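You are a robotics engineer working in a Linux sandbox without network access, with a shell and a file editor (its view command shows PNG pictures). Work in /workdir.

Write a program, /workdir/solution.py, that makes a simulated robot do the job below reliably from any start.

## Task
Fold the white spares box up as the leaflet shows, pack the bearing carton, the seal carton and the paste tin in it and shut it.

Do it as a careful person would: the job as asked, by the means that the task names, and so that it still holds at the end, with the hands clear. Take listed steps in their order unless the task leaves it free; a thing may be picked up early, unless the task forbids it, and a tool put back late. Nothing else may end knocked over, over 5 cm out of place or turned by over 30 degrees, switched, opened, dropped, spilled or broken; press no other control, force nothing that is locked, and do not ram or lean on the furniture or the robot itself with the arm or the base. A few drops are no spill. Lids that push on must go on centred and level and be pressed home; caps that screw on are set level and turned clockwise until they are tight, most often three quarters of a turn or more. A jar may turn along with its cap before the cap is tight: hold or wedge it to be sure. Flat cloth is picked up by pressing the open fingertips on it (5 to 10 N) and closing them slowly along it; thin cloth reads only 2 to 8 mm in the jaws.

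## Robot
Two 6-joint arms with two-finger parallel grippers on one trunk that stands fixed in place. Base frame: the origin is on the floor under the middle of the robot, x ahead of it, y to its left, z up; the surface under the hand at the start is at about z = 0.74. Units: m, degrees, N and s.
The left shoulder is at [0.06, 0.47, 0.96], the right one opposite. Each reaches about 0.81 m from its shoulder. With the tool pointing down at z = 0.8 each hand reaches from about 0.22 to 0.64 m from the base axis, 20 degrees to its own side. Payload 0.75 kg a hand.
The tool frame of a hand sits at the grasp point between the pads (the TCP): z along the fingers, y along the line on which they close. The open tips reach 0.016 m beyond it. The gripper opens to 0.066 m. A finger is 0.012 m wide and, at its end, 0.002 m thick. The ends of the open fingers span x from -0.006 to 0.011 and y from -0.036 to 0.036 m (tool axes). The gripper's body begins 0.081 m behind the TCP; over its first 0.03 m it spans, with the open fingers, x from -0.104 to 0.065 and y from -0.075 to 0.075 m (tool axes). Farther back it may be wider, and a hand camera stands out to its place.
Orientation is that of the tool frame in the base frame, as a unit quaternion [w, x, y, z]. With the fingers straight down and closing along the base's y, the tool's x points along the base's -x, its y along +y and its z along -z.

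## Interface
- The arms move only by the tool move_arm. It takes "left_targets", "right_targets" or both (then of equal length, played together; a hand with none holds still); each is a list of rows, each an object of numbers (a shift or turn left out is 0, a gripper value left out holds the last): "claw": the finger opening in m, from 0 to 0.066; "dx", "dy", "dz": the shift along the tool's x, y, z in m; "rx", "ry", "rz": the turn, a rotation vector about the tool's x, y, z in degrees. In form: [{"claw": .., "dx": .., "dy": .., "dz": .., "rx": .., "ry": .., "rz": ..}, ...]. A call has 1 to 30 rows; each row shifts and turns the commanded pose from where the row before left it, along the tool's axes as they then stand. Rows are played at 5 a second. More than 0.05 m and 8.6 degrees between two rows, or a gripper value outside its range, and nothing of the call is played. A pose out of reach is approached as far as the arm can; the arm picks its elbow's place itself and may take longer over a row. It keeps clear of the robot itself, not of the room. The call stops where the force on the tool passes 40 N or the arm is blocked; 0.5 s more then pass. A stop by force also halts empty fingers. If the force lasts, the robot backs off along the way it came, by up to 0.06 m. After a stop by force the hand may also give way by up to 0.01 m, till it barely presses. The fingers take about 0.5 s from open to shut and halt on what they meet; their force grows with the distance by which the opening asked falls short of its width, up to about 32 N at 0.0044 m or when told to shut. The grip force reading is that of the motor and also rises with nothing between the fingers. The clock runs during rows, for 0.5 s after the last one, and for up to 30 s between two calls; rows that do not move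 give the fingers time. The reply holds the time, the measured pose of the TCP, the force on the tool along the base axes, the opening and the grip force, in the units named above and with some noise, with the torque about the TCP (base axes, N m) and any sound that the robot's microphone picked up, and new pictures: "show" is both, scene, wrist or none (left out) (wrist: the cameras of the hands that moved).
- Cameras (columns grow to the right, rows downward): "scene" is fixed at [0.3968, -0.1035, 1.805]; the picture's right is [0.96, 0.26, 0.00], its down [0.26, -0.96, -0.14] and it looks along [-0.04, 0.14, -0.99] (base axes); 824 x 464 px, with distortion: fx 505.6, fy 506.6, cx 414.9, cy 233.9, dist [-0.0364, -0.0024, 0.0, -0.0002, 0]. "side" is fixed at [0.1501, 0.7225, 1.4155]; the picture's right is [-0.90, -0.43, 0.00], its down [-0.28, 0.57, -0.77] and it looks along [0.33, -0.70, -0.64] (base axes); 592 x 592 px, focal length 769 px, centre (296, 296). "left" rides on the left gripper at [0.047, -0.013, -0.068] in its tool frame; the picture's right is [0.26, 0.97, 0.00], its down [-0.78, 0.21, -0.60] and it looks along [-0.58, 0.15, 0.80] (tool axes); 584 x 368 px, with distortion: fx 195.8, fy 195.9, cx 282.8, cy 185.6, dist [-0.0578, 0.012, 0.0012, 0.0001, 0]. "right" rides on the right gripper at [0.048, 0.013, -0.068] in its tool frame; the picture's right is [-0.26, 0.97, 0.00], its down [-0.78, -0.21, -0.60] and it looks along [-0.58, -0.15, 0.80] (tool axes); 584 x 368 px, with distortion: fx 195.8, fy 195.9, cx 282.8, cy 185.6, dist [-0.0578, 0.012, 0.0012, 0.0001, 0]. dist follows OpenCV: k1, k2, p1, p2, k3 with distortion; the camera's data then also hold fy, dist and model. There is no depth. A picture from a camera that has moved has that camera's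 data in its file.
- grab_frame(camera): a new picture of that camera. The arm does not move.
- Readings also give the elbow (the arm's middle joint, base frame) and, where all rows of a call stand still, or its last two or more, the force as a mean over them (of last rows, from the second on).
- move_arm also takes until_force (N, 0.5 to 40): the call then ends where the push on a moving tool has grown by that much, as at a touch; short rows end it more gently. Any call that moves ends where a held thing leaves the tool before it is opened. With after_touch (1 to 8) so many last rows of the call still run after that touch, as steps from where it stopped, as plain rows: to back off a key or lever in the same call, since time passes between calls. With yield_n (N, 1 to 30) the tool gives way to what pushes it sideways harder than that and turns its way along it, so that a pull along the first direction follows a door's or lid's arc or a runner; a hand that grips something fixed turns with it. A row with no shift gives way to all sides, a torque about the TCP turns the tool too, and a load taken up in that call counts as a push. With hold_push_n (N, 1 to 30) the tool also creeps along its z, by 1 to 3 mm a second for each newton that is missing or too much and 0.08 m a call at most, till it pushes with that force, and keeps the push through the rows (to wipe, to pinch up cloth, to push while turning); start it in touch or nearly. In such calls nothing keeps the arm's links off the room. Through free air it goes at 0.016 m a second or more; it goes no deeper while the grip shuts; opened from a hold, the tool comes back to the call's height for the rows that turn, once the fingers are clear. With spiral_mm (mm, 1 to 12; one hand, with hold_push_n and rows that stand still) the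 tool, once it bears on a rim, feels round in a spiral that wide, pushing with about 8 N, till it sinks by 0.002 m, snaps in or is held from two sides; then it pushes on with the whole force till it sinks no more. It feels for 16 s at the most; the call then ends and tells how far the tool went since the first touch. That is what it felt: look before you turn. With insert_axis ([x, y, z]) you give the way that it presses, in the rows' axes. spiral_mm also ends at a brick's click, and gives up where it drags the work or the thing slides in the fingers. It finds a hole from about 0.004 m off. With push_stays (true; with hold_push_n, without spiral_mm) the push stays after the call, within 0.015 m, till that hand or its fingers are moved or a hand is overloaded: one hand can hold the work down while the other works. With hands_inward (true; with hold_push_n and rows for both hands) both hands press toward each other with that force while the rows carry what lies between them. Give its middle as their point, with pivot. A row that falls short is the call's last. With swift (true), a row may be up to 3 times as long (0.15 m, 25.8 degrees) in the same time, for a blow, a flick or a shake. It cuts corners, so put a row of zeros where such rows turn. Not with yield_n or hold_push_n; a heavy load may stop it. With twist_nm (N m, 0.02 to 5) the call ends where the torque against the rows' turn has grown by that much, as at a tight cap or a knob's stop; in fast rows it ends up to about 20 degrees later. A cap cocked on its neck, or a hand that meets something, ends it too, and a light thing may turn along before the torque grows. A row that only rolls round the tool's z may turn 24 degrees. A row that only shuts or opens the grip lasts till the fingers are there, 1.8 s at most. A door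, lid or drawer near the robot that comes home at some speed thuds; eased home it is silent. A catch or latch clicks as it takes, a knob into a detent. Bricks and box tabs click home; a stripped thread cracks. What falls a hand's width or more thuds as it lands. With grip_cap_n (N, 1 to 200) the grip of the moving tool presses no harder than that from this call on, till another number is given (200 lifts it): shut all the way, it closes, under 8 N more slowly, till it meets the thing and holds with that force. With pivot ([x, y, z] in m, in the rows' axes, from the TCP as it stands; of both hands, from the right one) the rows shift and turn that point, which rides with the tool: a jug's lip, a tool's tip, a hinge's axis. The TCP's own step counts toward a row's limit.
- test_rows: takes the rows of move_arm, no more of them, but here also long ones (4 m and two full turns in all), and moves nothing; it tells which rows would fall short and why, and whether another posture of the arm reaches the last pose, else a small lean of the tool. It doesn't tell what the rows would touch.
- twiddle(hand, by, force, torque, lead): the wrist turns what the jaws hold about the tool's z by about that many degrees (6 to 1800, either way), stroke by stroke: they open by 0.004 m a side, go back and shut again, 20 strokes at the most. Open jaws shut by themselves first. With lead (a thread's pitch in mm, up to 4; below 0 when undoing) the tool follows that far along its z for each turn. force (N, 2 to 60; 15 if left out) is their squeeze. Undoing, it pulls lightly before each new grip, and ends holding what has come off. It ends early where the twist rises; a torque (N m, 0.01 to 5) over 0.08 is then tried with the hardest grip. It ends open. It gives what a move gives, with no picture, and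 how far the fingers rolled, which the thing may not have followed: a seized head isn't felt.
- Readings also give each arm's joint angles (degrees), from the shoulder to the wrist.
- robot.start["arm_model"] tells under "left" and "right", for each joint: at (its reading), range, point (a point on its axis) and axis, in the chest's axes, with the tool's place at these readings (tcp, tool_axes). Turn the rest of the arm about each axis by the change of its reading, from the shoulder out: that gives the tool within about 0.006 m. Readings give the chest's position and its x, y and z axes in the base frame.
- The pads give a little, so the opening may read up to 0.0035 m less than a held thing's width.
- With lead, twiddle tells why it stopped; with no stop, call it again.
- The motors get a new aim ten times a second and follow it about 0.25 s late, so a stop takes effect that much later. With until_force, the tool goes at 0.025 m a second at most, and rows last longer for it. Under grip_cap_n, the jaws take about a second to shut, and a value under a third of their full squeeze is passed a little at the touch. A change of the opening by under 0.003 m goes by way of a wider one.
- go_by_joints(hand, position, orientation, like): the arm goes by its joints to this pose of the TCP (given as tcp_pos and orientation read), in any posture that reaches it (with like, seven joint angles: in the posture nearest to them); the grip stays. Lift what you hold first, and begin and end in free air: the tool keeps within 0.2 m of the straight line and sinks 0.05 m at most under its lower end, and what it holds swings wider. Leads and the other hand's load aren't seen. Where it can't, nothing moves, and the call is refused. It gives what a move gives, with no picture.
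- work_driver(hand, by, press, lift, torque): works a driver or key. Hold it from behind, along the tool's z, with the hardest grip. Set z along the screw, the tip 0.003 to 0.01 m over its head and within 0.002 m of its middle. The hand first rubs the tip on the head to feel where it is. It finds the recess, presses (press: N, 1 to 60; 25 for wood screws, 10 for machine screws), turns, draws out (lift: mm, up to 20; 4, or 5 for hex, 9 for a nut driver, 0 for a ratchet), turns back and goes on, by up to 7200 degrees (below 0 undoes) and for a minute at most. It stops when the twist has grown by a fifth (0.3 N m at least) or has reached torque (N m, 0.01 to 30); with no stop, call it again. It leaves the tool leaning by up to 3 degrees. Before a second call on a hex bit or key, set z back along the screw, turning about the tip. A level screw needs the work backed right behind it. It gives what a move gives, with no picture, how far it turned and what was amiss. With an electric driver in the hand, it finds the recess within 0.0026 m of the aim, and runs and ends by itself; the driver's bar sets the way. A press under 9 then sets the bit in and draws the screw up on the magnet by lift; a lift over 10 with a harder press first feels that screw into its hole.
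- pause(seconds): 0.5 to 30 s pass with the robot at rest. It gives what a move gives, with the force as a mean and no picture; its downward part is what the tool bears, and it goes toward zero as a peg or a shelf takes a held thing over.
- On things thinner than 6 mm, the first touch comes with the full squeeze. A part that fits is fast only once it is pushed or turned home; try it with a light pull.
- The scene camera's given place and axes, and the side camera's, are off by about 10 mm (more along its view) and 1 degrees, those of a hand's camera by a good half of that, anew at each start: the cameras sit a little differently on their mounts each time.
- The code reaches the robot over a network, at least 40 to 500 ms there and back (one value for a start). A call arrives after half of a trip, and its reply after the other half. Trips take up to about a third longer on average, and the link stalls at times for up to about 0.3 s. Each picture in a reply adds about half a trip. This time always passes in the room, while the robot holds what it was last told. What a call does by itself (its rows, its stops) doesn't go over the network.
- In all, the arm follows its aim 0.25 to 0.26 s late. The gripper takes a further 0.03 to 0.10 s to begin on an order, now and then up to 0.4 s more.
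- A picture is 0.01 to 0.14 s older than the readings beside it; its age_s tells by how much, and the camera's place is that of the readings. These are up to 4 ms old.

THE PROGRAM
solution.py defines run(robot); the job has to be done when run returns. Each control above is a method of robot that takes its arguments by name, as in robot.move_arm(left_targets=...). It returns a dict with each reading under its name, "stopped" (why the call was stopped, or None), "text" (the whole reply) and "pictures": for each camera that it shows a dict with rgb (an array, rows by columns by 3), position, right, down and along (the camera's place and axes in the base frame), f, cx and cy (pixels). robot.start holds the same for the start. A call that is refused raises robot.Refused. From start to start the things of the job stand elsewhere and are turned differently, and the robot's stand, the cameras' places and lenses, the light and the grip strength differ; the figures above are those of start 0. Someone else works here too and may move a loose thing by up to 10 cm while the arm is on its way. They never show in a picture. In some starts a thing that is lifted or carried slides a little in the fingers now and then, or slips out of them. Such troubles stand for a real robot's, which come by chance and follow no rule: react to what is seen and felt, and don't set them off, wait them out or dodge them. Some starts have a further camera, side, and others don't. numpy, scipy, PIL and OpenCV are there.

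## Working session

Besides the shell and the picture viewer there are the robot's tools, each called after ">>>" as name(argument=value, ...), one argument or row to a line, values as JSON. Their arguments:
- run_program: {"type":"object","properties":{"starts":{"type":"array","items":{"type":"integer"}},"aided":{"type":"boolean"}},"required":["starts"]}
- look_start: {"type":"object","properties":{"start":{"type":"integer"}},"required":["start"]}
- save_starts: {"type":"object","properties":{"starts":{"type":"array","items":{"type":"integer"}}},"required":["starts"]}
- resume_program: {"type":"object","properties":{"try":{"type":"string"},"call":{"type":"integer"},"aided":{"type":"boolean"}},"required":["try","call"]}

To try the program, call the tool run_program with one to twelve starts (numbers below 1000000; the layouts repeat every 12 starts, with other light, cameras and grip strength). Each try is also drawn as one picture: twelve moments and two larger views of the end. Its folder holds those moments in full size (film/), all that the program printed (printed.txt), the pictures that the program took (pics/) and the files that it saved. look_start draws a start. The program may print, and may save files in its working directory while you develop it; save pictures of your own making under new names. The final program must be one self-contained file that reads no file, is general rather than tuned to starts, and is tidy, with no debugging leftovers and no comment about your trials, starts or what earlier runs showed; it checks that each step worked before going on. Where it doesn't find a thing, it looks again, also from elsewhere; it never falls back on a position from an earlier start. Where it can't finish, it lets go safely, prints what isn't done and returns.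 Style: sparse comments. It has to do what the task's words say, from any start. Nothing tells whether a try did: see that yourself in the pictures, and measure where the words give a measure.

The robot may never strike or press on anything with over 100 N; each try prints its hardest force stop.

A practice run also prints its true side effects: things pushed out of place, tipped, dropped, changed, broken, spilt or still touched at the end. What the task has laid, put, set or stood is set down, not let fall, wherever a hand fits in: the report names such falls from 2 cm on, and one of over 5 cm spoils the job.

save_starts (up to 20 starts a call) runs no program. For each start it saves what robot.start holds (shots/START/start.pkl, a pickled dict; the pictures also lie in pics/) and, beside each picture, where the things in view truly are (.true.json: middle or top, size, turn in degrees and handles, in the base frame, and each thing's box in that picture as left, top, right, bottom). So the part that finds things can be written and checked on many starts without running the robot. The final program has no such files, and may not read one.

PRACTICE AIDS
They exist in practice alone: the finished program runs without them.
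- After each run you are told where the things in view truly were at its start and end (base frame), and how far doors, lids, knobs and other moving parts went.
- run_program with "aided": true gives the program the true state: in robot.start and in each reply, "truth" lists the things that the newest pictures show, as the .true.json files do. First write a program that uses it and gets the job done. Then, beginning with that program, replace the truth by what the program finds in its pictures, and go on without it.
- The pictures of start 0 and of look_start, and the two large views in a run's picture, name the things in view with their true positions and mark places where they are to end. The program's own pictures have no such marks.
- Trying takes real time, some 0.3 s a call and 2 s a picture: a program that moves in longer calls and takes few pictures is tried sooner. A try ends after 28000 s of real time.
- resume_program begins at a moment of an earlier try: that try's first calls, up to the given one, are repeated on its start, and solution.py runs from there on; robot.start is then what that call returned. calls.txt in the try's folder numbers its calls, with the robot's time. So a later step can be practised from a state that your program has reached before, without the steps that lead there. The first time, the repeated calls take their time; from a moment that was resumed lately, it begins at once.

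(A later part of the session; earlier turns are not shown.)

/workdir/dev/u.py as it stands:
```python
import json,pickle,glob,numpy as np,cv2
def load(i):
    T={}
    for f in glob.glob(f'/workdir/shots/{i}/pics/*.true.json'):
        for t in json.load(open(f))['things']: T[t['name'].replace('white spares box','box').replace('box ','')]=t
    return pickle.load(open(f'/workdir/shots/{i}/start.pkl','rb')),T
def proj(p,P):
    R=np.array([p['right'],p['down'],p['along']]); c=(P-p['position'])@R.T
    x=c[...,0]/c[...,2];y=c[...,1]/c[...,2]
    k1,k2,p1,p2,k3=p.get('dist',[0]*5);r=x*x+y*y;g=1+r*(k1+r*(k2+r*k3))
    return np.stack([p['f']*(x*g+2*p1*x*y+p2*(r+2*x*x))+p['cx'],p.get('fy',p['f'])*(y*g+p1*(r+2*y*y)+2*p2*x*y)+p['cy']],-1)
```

```bash
cd /workdir && cat src/c_see.py src/d_move.py src/e_job.py
```

```text
# ---------------------------------------------------------------- pictures

class Picture:
    def __init__(self, data):
        self.rgb = np.asarray(data['rgb'])
        u, _, v = np.linalg.svd(np.array([data['right'], data['down'], data['along']], float).T)
        self.given = self.pose = pose(u @ v, data['position'])
        self.focal = np.array([data['f'], data.get('fy', data['f'])])
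        self.centre = np.array([data['cx'], data['cy']])
        self.dist = np.array(data.get('dist', np.zeros(5)), float)
        self.soft = cv2.GaussianBlur(self.rgb.astype(np.float32), (0, 0), .7)
        value = self.soft.max(2)
        dark = (value < .33 * np.percentile(value, 95)).astype(np.uint8)
        self.dark = cv2.dilate(cv2.morphologyEx(dark, cv2.MORPH_OPEN, np.ones((7, 7))), np.ones((9, 9)))

    def project(self, points, camera=None):
        T = self.pose if camera is None else camera
        c = (points - T[:3, 3]) @ T[:3, :3]
        depth = np.maximum(c[..., 2], np.hypot(c[..., 0], c[..., 1]) / 3 + 1e-6)
        x, y = c[..., 0] / depth, c[..., 1] / depth
        k1, k2, p1, p2, k3 = self.dist
        r = np.minimum(x * x + y * y, 4)
        g = 1 + r * (k1 + r * (k2 + r * k3))
        bent = [x * g + 2 * p1 * x * y + p2 * (r + 2 * x * x), y * g + p1 * (r + 2 * y * y) + 2 * p2 * x * y]
        return np.stack(bent, -1) * self.focal + self.centre

    def shows(self, uv, margin=4):
        return np.all((uv > margin) & (uv < np.array(self.rgb.shape[1::-1]) - 1 - margin), -1)

    def edges(self, points, along, reach, camera=None, of_fingers=False):
        """Seeks, across model edges, the step from light on the right hand to dark on the left."""
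        uv = self.project(points, camera)
        t = unit(self.project(points + 1e-5 * along, camera) - uv + 1e-12)
        index = np.flatnonzero(self.shows(uv))
        uv, n = uv[index], np.c_[t[index, 1], -t[index, 0]]
        s = np.arange(-reach - 1, reach + 1.01, .5)
        line = (uv[:, None] + s[:, None] * n[:, None]).T[::-1]
        v = map_coordinates(self.soft[..., 2], line, order=1, mode='nearest').T
        fall = v[:, :-2] - v[:, 2:]
        if not of_fingers:
            fall *= map_coordinates(self.dark, line, order=0, cval=1).T[:, 1:-1] == 0
        s, rows = s[1:-1], np.arange(len(index))
        k = np.argmax(fall * np.exp(-.5 * (s / reach) ** 2), 1).clip(1, len(s) - 2)
        before, peak, after = fall[rows, k - 1], fall[rows, k], fall[rows, k + 1]
        shift = s[k] + .5 * np.clip(.5 * (before - after) / np.minimum(before - 2 * peak + after, -1e-6), -1, 1)
        good = (peak > 8) & (before > 0) & (after > 0)
        return index[good], (uv + shift[:, None] * n)[good], n[good]

    def from_above(self, xs, ys, z):
        X, Y = np.meshgrid(xs, ys)
        uv = self.project(np.stack([X, Y, np.full_like(X, z)], -1)).astype(np.float32)
        return cv2.remap(self.soft, uv[..., 0], uv[..., 1], cv2.INTER_LINEAR)


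# The box frame: origin under the middle of the floor, y toward the front wall, z up; figures in mm.
OUTLINE = [(0, 187.3), (30, 187.3), (32, 190.3), (62, 190.3), (64, 187.3), (80.5, 187.3), (83.3, 139),
           (83.3, 132.5), (86.5, 132.5), (86.5, 78.5), (89.2, 78.5), (89.2, 137), (125, 137), (135, 117),
           (135, 78.5), (137, 78.5), (137, -78.5), (135, -78.5), (135, -117), (125, -137), (89.2, -137),
           (89.2, -78.5), (86.5, -78.5), (86.5, -133), (82.7, -133), (82.7, -138.2), (94.7, -142.5),
           (106.2, -153.6), (116.8, -170), (124.6, -185.5), (124.6, -262.2), (82.7, -278.5), (82.7, -285.5),
           (77.2, -285.5), (65.4, -328), (0, -328)]
SLOT = [(29, 72.2), (65, 72.2), (65, 76.4), (29, 76.4)]
FINGER_EDGES = [((9.9, 13.1, -25), (5, 2.2, 0)), ((5, 0, 0), (-4.7, 0, 0)), ((-4.7, 0, 0), (-21.2, 4.6, -45))]


def blank_edges():
    points, along = [], []
    for line in (OUTLINE, SLOT):
        for a, b in zip(np.array(line[:-1], float), np.array(line[1:], float)):
            length = norm(b - a)
            if length > 5.5:
                for s in np.linspace(2, length - 2, max(2, int(length / 4))) / length:
                    for m in (1, -1):
                        points.append(np.r_[(a + s * (b - a)) * [m, 1] * MM, CARD])
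                        along.append(np.r_[(b - a) / length * [1, m], 0])
    return np.array(points), np.array(along)


def finger_edges(opening):
    points, along = [], []
    for m in (1, -1):
        for a, b in np.array(FINGER_EDGES) * MM:
            for s in np.linspace(.15, .85, 8):
                points.append((a + s * (b - a) + [0, opening / 2, 0]) * [1, m, 1])
                along.append(unit(b - a) * [m, 1, m])
    return np.array(points), np.array(along)


EDGE_POINTS, EDGE_ALONG = blank_edges()


def fit_camera(picture, points, along, camera, reaches, slack=(.1, .02), of_fingers=False):
    """Moves a camera till the model's edges lie on the picture's. Gives it and the matches that fit."""
    x, slack = np.zeros(6), np.repeat(slack, 3)
    for reach in reaches:
        index, uv, n = picture.edges(points, along, reach, camera @ nudge(x), of_fingers)

        def misfit(x):
            across = ((picture.project(points[index], camera @ nudge(x)) - uv) * n).sum(1)
            return np.r_[across, x / slack * reach / 2]

        x = least_squares(misfit, x, loss='cauchy', f_scale=reach / 5, x_scale=slack, max_nfev=15).x
    good = np.abs(misfit(x)[:-6]) < 1
    return camera @ nudge(x), (points[index[good]], uv[good], n[good])


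def find_blank(picture):
    """Place (x, y, yaw) of the flat blank, sought over the whole table, and how well it matches."""
    cell = .004
    xs, ys = np.arange(-.2, 1.1, cell), np.arange(-.95, .8, cell)
    view = picture.from_above(xs, ys, TABLE)
    pale = np.log(view[..., 2] + 20)
    lit = cv2.erode((view.max(2) > .4 * np.percentile(view.max(2), 97)).astype(np.uint8), np.ones((5, 5)))

    def slopes(image):
        image = cv2.GaussianBlur(image, (0, 0), 1.2)
        return np.dstack([cv2.Sobel(image, cv2.CV_32F, 1, 0), cv2.Sobel(image, cv2.CV_32F, 0, 1)])

    seen = slopes(pale) * lit[..., None]
    seen /= norm(seen, axis=2, keepdims=True) + .25
    half = np.array(OUTLINE) + [0, 70]
    shape = np.r_[half, half[::-1] * [-1, 1]] * MM / cell
    best = (-1, None)
    for yaw in np.radians(np.arange(-180, 180, 2.5)):
        R = rot('z', yaw)[:2, :2]
        drawn = cv2.fillPoly(np.zeros((145, 145), np.uint8), [np.int32((shape @ R.T + 72) * 16)], 1, shift=4)
        pattern = slopes(drawn.astype(np.float32))
        match = cv2.matchTemplate(seen, pattern, cv2.TM_CCORR) / norm(pattern, axis=2).sum()
        _, score, _, (i, j) = cv2.minMaxLoc(match)
        if score > best[0]:
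            best = (score, np.r_[[xs[i + 72], ys[j + 72]] + R @ [0, .07], yaw])
    return best[1], best[0]


def fit_blank(picture, place, reaches=(6, 4, 2, 2)):
    for reach in reaches:
        B = on_table(place)
        index, uv, n = picture.edges(carry(B, EDGE_POINTS), EDGE_ALONG @ B[:3, :3].T, reach)
        if len(index) < 20:
            return place, 0

        def misfit(x):
            return ((picture.project(carry(on_table(x), EDGE_POINTS[index])) - uv) * n).sum(1)

        place = least_squares(misfit, place, loss='cauchy', f_scale=reach / 4, x_scale=[.1, .1, 1]).x
    return place, (np.abs(misfit(place)) < 1).sum() / len(EDGE_POINTS)


def fit_arm(arm, views, finger_views):
    """Joint zeros, base, tip and camera mount that explain all that the hand's camera saw."""
    spread = np.r_[np.radians([.7, .7, .7, 2, 2, 3, .5, .5, .7]), .015, .015, .006, [.001] * 3,
                   np.radians([.5] * 3), [.004] * 3]

    def misfit(x):
        errors = x * spread
        eye, parts = arm.eye(errors), [x * .6]
        for picture, q, (points, uv, n) in views:
            across = ((picture.project(points, arm.true(q, errors) @ eye) - uv) * n).sum(1) - .2
            parts.append(across * np.sqrt(12 / len(points)))
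        for picture, (points, uv, n) in finger_views:
            parts.append(((picture.project(points, eye) - uv) * n).sum(1) / np.sqrt(len(finger_views)))
        return np.concatenate(parts)

    fit = least_squares(misfit, arm.errors / spread, loss='soft_l1', max_nfev=20)
    arm.errors = fit.x * spread
    return np.sqrt(2 * fit.cost / (12 * len(views) + 48))


# ---------------------------------------------------------------- moving

class Body:
    def __init__(self, robot):
        self.robot = robot
        self.left, self.right = self.arms = Arm('left'), Arm('right')
        self.heard = ''
        self.note(robot.start)

    def note(self, reply):
        self.reply = reply
        for arm in self.arms:
            arm.read(reply)
        return reply

    def jump(self, arm, q):
        """Goes by joints; afterwards the commanded pose is known exactly."""
        T = forward(arm.hand, q - drag(q)[0])
        x, y, z, w = Rotation.from_matrix(T[:3, :3]).as_quat()
        like = np.degrees(q)
        like[[0, 3, 5]] *= -SIDE[arm.hand]
        self.note(self.robot.go_by_joints(hand=arm.hand, position=T[:3, 3].tolist(),
                                          orientation=[float(v) for v in (w, x, y, z)],
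                                          like=np.insert(like, 2, 0).tolist()))
        arm.command, arm.step = T, Step(arm.true(q), arm.claw)
        arm.way, arm.trim = np.zeros(6), np.zeros(6)

    def play(self, paths, **options):
        """paths: for each arm that moves, equally many steps."""
        poses = {arm: [arm.command] + arm.commands(steps) for arm, steps in paths.items()}
        rows = {arm: [] for arm in paths}
        for k in range(len(next(iter(paths.values())))):
            n = max(steps_between(p[k], p[k + 1], .048, 8.4) for p in poses.values())
            for arm, p in poses.items():
                between = [blend(p[k], p[k + 1], i / n) for i in range(n + 1)]
                claw = float(np.clip(paths[arm][k].claw, 0, WIDE))
                for A, B in zip(between, between[1:]):
                    rows[arm].append(row_between(A, B))
                    if claw != arm.claw:
                        rows[arm][-1]['claw'] = arm.claw = claw
        for arm in paths:
            arm.command = poses[arm][-1]
        for k in range(0, len(next(iter(rows.values()))), 30):
            targets = {arm.hand + '_targets': part[k:k + 30] for arm, part in rows.items()}
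            if self.note(self.robot.move_arm(**targets, **options))['stopped']:
                for arm in paths:
                    arm.command, arm.step = forward(arm.hand, arm.q), Step(arm.tip, arm.claw)
                    arm.way, arm.trim = np.zeros(6), np.zeros(6)
                raise Failed('an arm was stopped: ' + self.reply['stopped'])

    def move(self, arm, stations, pace=.015, degrees=6, **options):
        """Straight lines through the stations."""
        steps = []
        for a, b in zip([arm.step] + stations, stations):
            n = steps_between(a.pose, b.pose, pace, degrees)
            steps += [a.toward(b, (k + 1) / n) for k in range(n)]
        self.play({arm: steps}, **options)

    def swing(self, arm, q, claw):
        start = arm.joints(arm.step.pose)
        n = int(np.max(np.abs(q - start) / np.radians([4, 4, 5, 7, 7, 7]))) + 1
        self.play({arm: [Step(arm.true(start + (q - start) * (k + 1) / n), claw) for k in range(n)]})

    def settle(self, arm, within=.001, tries=3):
        q = arm.joints(arm.step.pose)
        for _ in range(tries):
            if norm((arm.tip - arm.step.pose)[:3, 3]) < within:
                break
            short = q - arm.q
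            arm.trim = arm.trim + short * (short * arm.way > 0)
            self.play({arm: [arm.step]})

    def grip(self, arm, claw, **options):
        arm.claw, arm.step = claw, arm.step.opened(claw)
        self.note(self.robot.move_arm(**{arm.hand + '_targets': [{'claw': float(claw)}]}, **options))

    def look(self, camera):
        return Picture(self.robot.grab_frame(camera=camera)['pictures'][camera])


# ---------------------------------------------------------------- the job

def parked(hand):
    return np.radians([-5 * SIDE[hand], -15, 112, 0, 83, 0])


class Job(Body):
    def scene(self):
        picture = self.look('scene')
        picture.pose = self.scene_pose
        return picture

    def survey(self):
        for arm in self.arms:
            self.jump(arm, parked(arm.hand))
        picture = self.look('scene')
        place, score = find_blank(picture)
        self.place, share = fit_blank(picture, place, (8, 6, 4, 4))
        B = on_table(self.place)
        self.scene_pose, _ = fit_camera(picture, carry(B, EDGE_POINTS), EDGE_ALONG @ B[:3, :3].T, picture.given,
                                        (6, 4, 2, 2), (.012, .012))
        print('blank', self.place, score, share)

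    def calibrate(self, arm):
        B = on_table(self.place)
        points, along = carry(B, EDGE_POINTS), EDGE_ALONG @ B[:3, :3].T
        s = SIDE[arm.hand]
        spots = {'left': [(0, 120, 130, 10, 0, -50), (90, 110, 50, 15, 40, 0), (-70, 110, 60, 20, -50, -90), (-60, -60, 50, 40, 0, -130),
                          (80, -60, 50, 40, 0, 30), (60, 60, 70, 30, -30, 100), (-30, 150, 40, 5, 0, 40)],
                 'right': [(0, -150, 130, 10, 0, -50), (90, -260, 50, 15, 40, 0), (-70, -250, 60, 20, -50, -90), (-60, 60, 50, 40, 0, -130),
                           (80, 60, 50, 40, 0, 30), (80, -110, 60, 25, -40, 100), (-60, -110, 40, 5, 0, 40)]}[arm.hand]
        views, finger_views = [], []
        for x, y, z, lean, skew, roll in spots:
            p = carry(B, np.array([x, y, z]) * MM)
            out = p - shoulder(arm.hand)
            azimuth = np.degrees(np.arctan2(out[1], out[0]))
            choices = [pose(aim(azimuth + s * skew, more, s * (roll + skew)), p) for more in range(lean, 51, 5)]
            choices = [T for T in choices if arm.reaches(T) and arm.joints(T)[2] > .7]
            if not choices:
                continue
            self.swing(arm, arm.joints(pose(p=[0, 0, .03]) @ choices[0]), WIDE)
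            self.move(arm, [Step(choices[0], WIDE)] * 3)
            picture = self.look(arm.hand)
            if arm.mount is None:
                arm.mount = inv(forward(arm.hand, arm.q) @ TIP) @ picture.given
            wide = (30, 20, 12) if len(views) < 3 else (14,)
            _, fingers = fit_camera(picture, *finger_edges(arm.opening), arm.eye(), wide + (8, 4, 2), (.01, .01), True)
            _, found = fit_camera(picture, points, along, arm.tip @ arm.eye(), wide + (8, 5, 3, 2))
            if len(fingers[0]) > 30:
                finger_views.append((picture, fingers))
            if len(found[0]) > 60:
                views.append((picture, arm.q, found))
                e = fit_arm(arm, views, finger_views)
            print(arm.hand, len(fingers[0]), len(found[0]), round(e, 2))
            self.move(arm, [arm.step.raised(.03)])
        print(np.degrees(arm.errors[:9]).round(2), (arm.errors[9:15] * 1e3).round(1), np.degrees(arm.errors[15:18]).round(2), (arm.errors[18:] * 1e3).round(1))
```

```bash
cd /workdir && cat dev/h.py dev/x.py solution.py dev/l dev/dry.py dev/mont.py
```

```text
"""dev harness: loads src, counts calls, checkpoints"""
import glob,pickle,os,time
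for _f in sorted(glob.glob('/workdir/src/*.py')): exec(compile(open(_f).read(),_f,'exec'))
np.set_printoptions(precision=1,suppress=True,linewidth=170)
class Spy:
    def __init__(s,r): s.r=r;s.start=r.start;s.Refused=r.Refused;s.n=0;s.truth={};s.t=0;s.fresh=set()
    def __getattr__(s,k):
        f=getattr(s.r,k)
        def g(**a):
            s.n+=1;r=f(**a);s.t=r.get('t',s.t)
            if r.get('truth'): s.fresh=set()
            for t in r.get('truth') or []:
                n=t['name'].replace('white spares box','box').replace('box ','');s.truth[n]=t;s.fresh.add(n)
            for l in r['text'].split('\n'):
                if not l.startswith(('t:','left_','right_','chest','taken')) and 'allow a turn' not in l: print('   [%d] %s'%(s.n,l[:200]))
            s.bad=s.__dict__.get('bad',0)+('out of reach' in r['text'])
            assert s.bad<4
            return r
        return g
def save(job,name):
    d={k:v for k,v in job.__dict__.items() if k not in('robot','reply')}
    pickle.dump((d,job.robot.n,job.robot.truth),open(name+'.ck','wb'));print('CHECKPOINT',name,'call',job.robot.n,'t',job.robot.t)
def restore(robot,path):
    job=Job(Spy(robot));d,n,tr=pickle.load(open('/workdir/runs/'+path+'.ck','rb'));job.__dict__.update(d);job.robot.n=n;job.robot.truth=tr;job.note(robot.start)
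    for a in job.arms: a.__dict__.setdefault('step',Step(a.__dict__.get('goal'),a.claw))
    job.__dict__.setdefault('angles',{})
    if 'off' not in job.__dict__: job.off=on_table(job.place)@inv(on_table(raw_place(job)))
    return job
SHORT={'right side':'Sn','left side':'Sf','right front ear':'Efn','left front ear':'Eff','right back ear':'Ebn','left back ear':'Ebf','front wall':'F','wall top':'T','inner wall':'I','back wall':'B','lid':'L','right lid wing':'Wn','left lid wing':'Wf','lid flap':'K'}
def tell(job,tag='',arm=None):
    T=job.robot.truth;b=T.get('box');s=''
    if b: s='box %d,%d,%d %d t%s '%(*np.round(np.array(b['centre'])*1e3-[0,0,740]),b['yaw']%360-180,b['tilt'])+' '.join('%s%s=%.1f'%(v,'' if k in job.robot.fresh else '?',T[k]['now']) for k,v in SHORT.items() if k in T and abs(T[k]['now'])>1.5)
    if arm:
        Bi=inv(on_table(job.place));s+=' | tip %s err %s op %.1f g %.0f F %s'%(carry(Bi,arm.tip[:3,3])*1e3,Bi[:3,:3]@(arm.tip-arm.step.pose)[:3,3]*1e3,arm.opening*1e3,job.reply[arm.hand+'_gripper_force'],arm.force.round())
    print(job.robot.n,tag,s)
import sys
if os.path.basename(os.path.dirname(os.getcwd()))=='runs': sys.stdout=open('log.txt','w',buffering=1)
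def flap_pose(j,arm,hinge,out,sgn):
    """returns f(u,z,tilt,claw,which): finger A (inner) tip at u,z ; tilt>0 leans hand inward"""
    B=on_table(j.place);o=np.array([*out,0.]);H=np.array([*hinge,0.])*MM
    def f(u,z,tilt,claw,which=-1,along=0,lean=0):
        t=np.radians(tilt);y=o*np.cos(t)+np.array([0,0,np.sin(t)]);zz=o*np.sin(t)-np.array([0,0,np.cos(t)])
        a=np.cross([0,0,1],o);l=np.radians(lean);zz=zz*np.cos(l)+a*np.sin(l)
        p=H+o*u*MM+[0,0,z*MM]-which*y*claw*MM/2+a*along*MM
        return (B@pose(axes(zz,y*sgn),p),claw*MM)
    return f
_note=Body.note
def note(self,reply):
    r=_note(self,reply)
    if os.path.basename(os.path.dirname(os.getcwd()))=='runs':
        with open('joints.txt','a') as f:
            for a in self.arms:
                if a.command is not None: print(getattr(self.robot,'n',0),SIDE[a.hand],*inverse(a.hand,a.command),*a.q,*a.force,*reply[a.hand+'_moment'],*a.way,file=f)
    return r
Body.note=note

NAMES={'right side':'side-','left side':'side+','right front ear':'front ear-','left front ear':'front ear+','right back ear':'back ear-','left back ear':'back ear+','front wall':'front','wall top':'top','inner wall':'inner','back wall':'back','lid':'lid','right lid wing':'wing-','left lid wing':'wing+','lid flap':'tuck'}
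def raw_place(job):
    T=job.robot.truth;b=T['box'];x0=np.r_[b['centre'][:2],np.radians(b['yaw']%360-180)]
    ks=[k for k in('right side','left side','front wall','back wall') if k in job.robot.fresh or not job.robot.fresh]
    P=np.array([crease(NAMES[k])[:3,3] for k in ks]+[[0,0,0]]);Q=np.array([T[k]['pivot'] for k in ks]+[b['centre']])
    return least_squares(lambda x:np.r_[(carry(on_table(x),P)-Q)[:,:2].ravel(),(x[2]-x0[2])*.06],x0).x
def cheat(job):
    B=job.off@on_table(raw_place(job));job.place=np.r_[B[:2,3],np.arctan2(B[1,0],B[0,0])]
    job.angles={v:job.robot.truth[k]['now'] for k,v in NAMES.items() if k in job.robot.truth}
from h import *
import itertools
def room(j):
    mid=np.mean([a.errors[9:12] for a in j.arms],0)
    return [(pose(p=mid+[-.1,0,.735]),np.array([.3,.7,.1])),(pose(p=mid+[.74,-.15,.85]),np.array([.1,.25,.15]))]
def rate(j,arm,ways,but=(),other=None,angles=None,verbose=False):
    """ways: list of (cost, stations, tag); returns sorted feasible list with balls"""
    P=np.array([[s.pose for s in w[1]] for w in ways]);C=np.array([[s.claw for s in w[1]] for w in ways])
    q,c,r=balls(arm,P,C)
    lim=np.degrees(np.minimum(q-LOW,HIGH-q).min((1,2)));sing=np.degrees(q[...,4].min(1))
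    jump=np.degrees(np.abs(np.diff(q,axis=1)).max((1,2))) if P.shape[1]>1 else 0*lim
    ok=(lim>0)&(sing>14)&(jump<70)
    idx=np.flatnonzero(ok);c=c[idx]
    gap=np.minimum((distance(c,room(j))-r).min((1,2))-.01,(c[...,FINGERS:,2]-r[FINGERS:]).min((1,2))-TABLE-.005)
    card=(distance(c[...,FINGERS:,:],slabs(j.place,angles or j.angles,but))-r[FINGERS:]).min((1,2))
    gap=np.minimum(gap,card)
    if other is not None:
        o=other.reshape(-1,3);ro=np.tile(r,len(o)//len(r))
        d=np.array([(norm(x.reshape(-1,1,3)-o,axis=2)-ro-np.tile(r,len(x))[:,None]).min() for x in c])
        gap=np.minimum(gap,d-.025)
    cost=np.array([ways[i][0] for i in idx])+np.maximum(0,10-lim[idx])*2+np.maximum(0,30-sing[idx])+np.maximum(0,.015-gap)*2000
    o=[(cost[k],ways[idx[k]],c[k],gap[k],np.degrees(q[idx[k]])) for k in np.argsort(cost) if gap[k]>0]
    if verbose or not o: print('rate',arm.hand,len(ways),'ik',len(idx),'free',len(o),*([o[0][1][2],'cost %.0f gap %.0f'%(o[0][0],o[0][3]*1e3),o[0][4][0].round(),o[0][4][-1].round()] if o else []))
    return o
def corner(R,claw,which,point):
    """pose with the lowest corner of finger `which` (0: lowest of both) at point"""
    cs=np.array([(x,m*claw/2,0) for x in(-.005,.005) for m in((which,) if which else(1,-1))])@R.T
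    w=np.exp(-cs[:,2]/.0005);c=w@cs/w.sum();c[2]=cs[:,2].min()
    return Step(pose(R,point-c),claw,spot=c@R)
def hold_ways(j,arm,spots,z=CARD):
    B=on_table(j.place);ways=[]
    for x,y,c0 in spots:
        p=carry(B,[x*MM,y*MM,z]);out=p-shoulder(arm.hand);az=np.degrees(np.arctan2(out[1],out[0]))
        for lean,skew,roll in itertools.product((10,20,30,40,48),(-75,-50,-25,0,25,50,75),range(-150,151,30)):
            ways.append((c0+lean*.3+abs(roll)*.02,[corner(aim(az+skew,lean,roll),0.,0,p)],(x,y,lean,skew,roll)))
    return ways
def goto(j,arm,st,up=.08):
    z=arm.step.pose[2,3]
    if z<TABLE+up-.005: j.move(arm,[arm.step.raised(TABLE+up-z)])
    j.swing(arm,arm.joints(st.raised(max(.01,TABLE+up-st.pose[2,3])).pose),st.claw)
def park(j,arm):
    goto(j,arm,Step(arm.true(parked(arm.hand)),WIDE));j.jump(arm,parked(arm.hand))
def press(j,arm,st,force):
    goto(j,arm,st);j.move(arm,[st.raised(.012)]);j.move(arm,[st.raised(-.001),st.raised(-.001).pressing(force)],pace=.005);tell(j,'press',arm)
def release(j,arm):
    s=arm.step.pressing(0);j.move(arm,[s,s.raised(.004),s.raised(.08)])
def hinge(j,name): return folded(j.place,j.angles)[PANELS[name][0]]@crease(name)
def hand(tilt,lean,roll):
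    """in crease frame; tilt>0: hand leans in over the parent; y closes along crease x at roll 0"""
    return rot('y',-np.radians(tilt))@rot('x',np.radians(lean))@axes([0,0,-1],[1,0,0])@rot('z',np.radians(roll))
def arc(H,R,claw,which,along,r,th,off=0):
    t=np.radians(th);p=np.array([r*np.cos(t)+off*np.sin(t),along,r*np.sin(t)-off*np.cos(t)])*MM
    return corner(H[:3,:3]@R,claw,which,carry(H,p))

def span(L,a,h,tilt):
    """opening and flap angle when the edge sticks h above the outer tip, inner tip a inside the crease"""
    t=np.radians(tilt);perp=min(h+a*np.sin(t)+1.4*np.cos(t),L*.98)
    return a*np.cos(t)-1.4*np.sin(t)+np.sqrt(L*L-perp*perp)-.087*h,tilt+np.degrees(np.arcsin(perp/L))
def pinch_pose(H,al,lean,roll):
    def f(a,tilt,op,dz=0,claw=None,N=0):
        s=corner(H[:3,:3]@hand(tilt,lean,roll),op*MM,-1 if roll==0 else 1,carry(H,np.array([-a,al,1.4+dz])*MM)).pressing(N)
        return s if claw is None else s.opened(claw*MM)
    return f
def plan_pinch(j,name,als,arms=None):
    H=hinge(j,name);best=[]
    for arm in arms or j.arms:
        ways=[(abs(lean)*.6+abs(al)*.05,[pinch_pose(H,al,lean,roll)(12,t,o) for t,o in((-3,64),(15,62),(32,60),(48,55))],(al,lean,roll))
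              for lean in range(-30,31,10) for roll in(0,180) for al in als]
        best+=[(o[0],arm,o[1][2]) for o in rate(j,arm,ways,but=[name],verbose=True)[:1]]
    return min(best,key=lambda b:b[0])[1:]
def state(j,arm,H,roll):
    T=inv(H)@arm.tip;m=-1 if roll==0 else 1;y=-m*T[:3,1]
    return -carry(T,[0,m*arm.opening/2,0])[0]/MM,np.degrees(np.arctan2(y[2],y[0]))

LEN={'side':50.5,'wing':41.9,'tuck':42.5,'inne':48.3,'fron':105.8}
ALS={'side':(-60,-30,0,30,60),'wing-':(-10,15,40),'wing+':(10,-15,-40),'tuck':(-45,0,45),'inner':(-15,0,15),'front':(-15,0,15)}
def als(name): return ALS.get(name) or ALS[name[:4]]
def other(j,arm): return j.left if arm is j.right else j.right
def lift(j,name,arms=None,top=48):
    j.look('scene');cheat(j);L=LEN[name[:4]]
    arm,(al,lean,roll)=plan_pinch(j,name,als(name),arms)
    def T(tag):
        cheat(j);tell(j,tag+' a=%.1f t=%.1f'%state(j,arm,hinge(j,name),roll),arm)
    f=pinch_pose(hinge(j,name),al,lean,roll);a=3;op=a+L+3;t0=-2.9
    goto(j,arm,f(a,t0,op));j.look(arm.hand)
    j.move(arm,[f(a,t0,op,12)]);j.move(arm,[f(a,t0,op,-1),f(a,t0,op,-1,N=16)],pace=.005)
    j.move(arm,[f(a,t0,a+L,-1,0,16)]*5,grip_cap_n=8);T('close')
    for ts,cap,a in (((3,),11,3),((10,),14,1),((22,),17,-1),((30,40,top),21,-1)):
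        j.move(arm,[f(a,t,a+L-1-t/16,-1,0,np.interp(t,[15,35],[16,8])) for t in ts],degrees=2,grip_cap_n=cap);T('t%d'%ts[-1])
    o=L+13
    j.move(arm,[f(a,top-20,o,-1,N=6),f(a,top-20,o,4),f(a,0,o,45)],grip_cap_n=200);T('up')
    return arm
def moment(th,rest): return .0063*np.clip(th-rest,0,9+.4*th)
def stroke_steps(H,L,rest,top,al,tilt,lean,roll,bite=1.5):
    t=np.radians(rest);h=min(L*np.sin(t)-1.4*np.cos(t)-2,13);R=H[:3,:3]@hand(tilt,lean,roll);w=1 if roll==0 else -1
    back=h*np.tan(np.radians(tilt-5))
    def at(u,z,c,F=(0,0)): return corner(R,c*MM,w,carry(H,np.array([u,al,z])*MM))._replace(push=H[:3,:3]@[F[0],0,F[1]])
    def edge(th,r):
        t=np.radians(th);return r*np.cos(t)+1.4*np.sin(t)+back,r*np.sin(t)-1.4*np.cos(t)-h
    u,z=edge(rest,L);out=[at(u+6,z+h+10,66),at(u+6,z,66),at(u-bite,z,66)]
    out+=[at(*edge(th,L-bite),66,(-moment(th,rest)/(L*MM)/np.sin(np.radians(th)),0)) for th in np.linspace(rest+10,min(top,90),6)]
    r=L-bite-h
    if top>90: out+=[at(r*np.cos(t)+1.4*np.sin(t),r*np.sin(t)-1.4*np.cos(t),np.interp(t,[2,2.6],[40,16]),np.array([-np.sin(t),np.cos(t)])*moment(np.degrees(t),rest)/(r*MM)) for t in np.radians(np.linspace(100,top,6))]
    return out
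def pair(j,ways_of,spots,but,arms=None):
    best=[]
    for arm in arms or j.arms:
        hw=hold_ways(j,other(j,arm),spots)
        for w in rate(j,arm,ways_of,but=but,verbose=True)[:3]:
            o=rate(j,other(j,arm),hw,other=w[2][::2])
            if o: best.append((w[0]+o[0][0],arm,w[1][2],o[0][1][1][0],o[0][1][2]))
    b=min(best,key=lambda b:b[0]);print('pair',b[1].hand,b[2],b[4]);return b[1:4]
def stroke(j,name,top,spots,arms=None,dwell=0):
    j.look('scene');cheat(j);L=LEN[name[:4]];rest=j.angles[name]
    ways=[(abs(tilt)+abs(lean)*.6+abs(al)*.05,stroke_steps(hinge(j,name),L,rest,top,al,tilt,lean,roll),(al,tilt,lean,roll)) for al in als(name) for tilt in(0,-10,-20) for lean in range(-30,31,10) for roll in(0,180)]
    arm,tag,hs=pair(j,ways,spots,[name,'front ear'+name[-1],'back ear'+name[-1]],arms);o=other(j,arm)
    press(j,o,hs,14);cheat(j);st=stroke_steps(hinge(j,name),L,rest,top,*tag)
    goto(j,arm,st[0]);j.look(arm.hand);j.move(arm,st[:1])
    for part in (st[1:3],st[3:6],st[6:9],st[9:12],st[12:14],st[14:]):
        if part: j.move(arm,part,pace=.005);tell(j,'stroke',arm)
    j.settle(arm);tell(j,'settle',arm);j.look('side')
    if dwell: j.note(j.robot.pause(seconds=dwell));tell(j,'dwell',arm)
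    j.move(arm,[s.pressing(0) for s in st[:5:-1]+[st[6].raised(.04)]],pace=.01);tell(j,'back',arm)
    park(j,arm);release(j,o);park(j,o)
import sys; sys.path.insert(0,'/workdir/dev')
from x import *
def run(robot):
    j=restore(robot,'005_start4/cal')
    for h in j.arms: j.jump(h,parked(h.hand))
    for name in ('side+','side-'):
        park(j,lift(j,name))
    save(j,'lifted')
    for name,m in (('side-',1),('side+',-1)):
        stroke(j,name,165,[(m*x,y,0) for x in(0,45) for y in(-60,0,60)],dwell=20*(m<0))
    save(j,'sides')
#!/bin/bash
# last n logs
for d in $(ls -dt /workdir/runs/* | sort | tail -${1:-1}); do echo "== $d"; sed "s/tip \[[^]]*\]//" $d/log.txt; done; date
"""dry run of solution.py on a kinematic stub"""
import sys,runpy,json,glob
sys.path.insert(0,'/workdir/dev')
from h import *
from u import load
class Fake:
    Refused=RuntimeError
    def __init__(s,i):
        s.s,_=load(i);s.truth=[t for f in glob.glob(f'/workdir/shots/{i}/pics/*.true.json') for t in json.load(open(f))['things']]
        s.T={h:forward(h,parked(h)) for h in SIDE};s.q={h:parked(h) for h in SIDE};s.c={h:WIDE for h in SIDE};s.t=0;s.start=s.reply()
    def reply(s):
        r=dict(t=s.t,text='t:',stopped=None,truth=s.truth,pictures=s.s['pictures'])
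        for h in SIDE:
            q=s.q[h];d=np.degrees(q);d[[0,3,5]]*=-SIDE[h]
            r.update({h+'_orientation':[1,0,0,0],h+'_joint angles':np.insert(d,2,0),h+'_tcp_pos':forward(h,q)[:3,3],h+'_opening':s.c[h],h+'_contact_force':[0,0,0],h+'_moment':[0,0,0],h+'_gripper_force':0})
        return r
    def follow(s,h):
        c=inverse(h,s.T[h]);m,w=drag(c);s.q[h]=np.clip(s.q[h],c+m-w,c+m+w)
    def move_arm(s,**k):
        for h in SIDE:
            for w in k.get(h+'_targets',[]):
                s.T[h]=s.T[h]@pose(turn(np.radians([w.get(a,0) for a in('rx','ry','rz')])),[w.get(a,0) for a in('dx','dy','dz')]);s.c[h]=w.get('claw',s.c[h]);s.t+=.2;s.follow(h)
        return s.reply()
    def go_by_joints(s,hand,position,orientation,like):
        s.T[hand]=pose(Rotation.from_quat(np.roll(orientation,-1)).as_matrix(),position);s.follow(hand);return s.reply()
    def grab_frame(s,camera): return s.reply()
    def pause(s,seconds): return s.reply()
import io,contextlib
b=io.StringIO()
try:
    with contextlib.redirect_stdout(b): runpy.run_path('/workdir/solution.py')['run'](Fake(int(sys.argv[1]) if len(sys.argv)>1 else 4))
finally: print('\n'.join(b.getvalue().split('\n')[-int(os.environ.get('N',4)):]))
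"""mont.py run cam1,cam2 cols width [first last]"""
import sys,glob,cv2,numpy as np,os
d=sorted(glob.glob('/workdir/runs/*'))[-1] if sys.argv[1]=='-' else glob.glob('/workdir/runs/*'+sys.argv[1])[0]
cams=sys.argv[2].split(',');cols=int(sys.argv[3]);W=int(sys.argv[4])
fs=[f for f in sorted(glob.glob(d+'/pics/*.png'),key=lambda f:int(os.path.basename(f).split('_')[0])) if f[:-4].split('_')[-1] in cams]
if len(sys.argv)>5: fs=eval('fs[%s]'%sys.argv[5]) if ':' in sys.argv[5] else [fs[int(k)] for k in sys.argv[5].split(',')]
ims=[]
for f in fs:
    im=cv2.imread(f)
    if os.environ.get('CROP') and f[:-4].split('_')[-1] in('side','scene'):
        a,b,c,e=map(int,os.environ['CROP'].split(','));im=im[b:e,a:c]
    im=cv2.resize(im,(W,W*im.shape[0]//im.shape[1]),interpolation=cv2.INTER_CUBIC if W>im.shape[1] else cv2.INTER_AREA)
    cv2.putText(im,os.path.basename(f)[:-4],(3,14),0,.5,(0,0,255),1);ims.append(im)
H=max(i.shape[0] for i in ims);ims=[np.pad(i,((0,H-i.shape[0]),(0,0),(0,0))) for i in ims]
while len(ims)%cols: ims.append(ims[0]*0)
cv2.imwrite('/workdir/my/a.png',np.vstack([np.hstack(ims[k:k+cols]) for k in range(0,len(ims),cols)]));print(len(fs))
```

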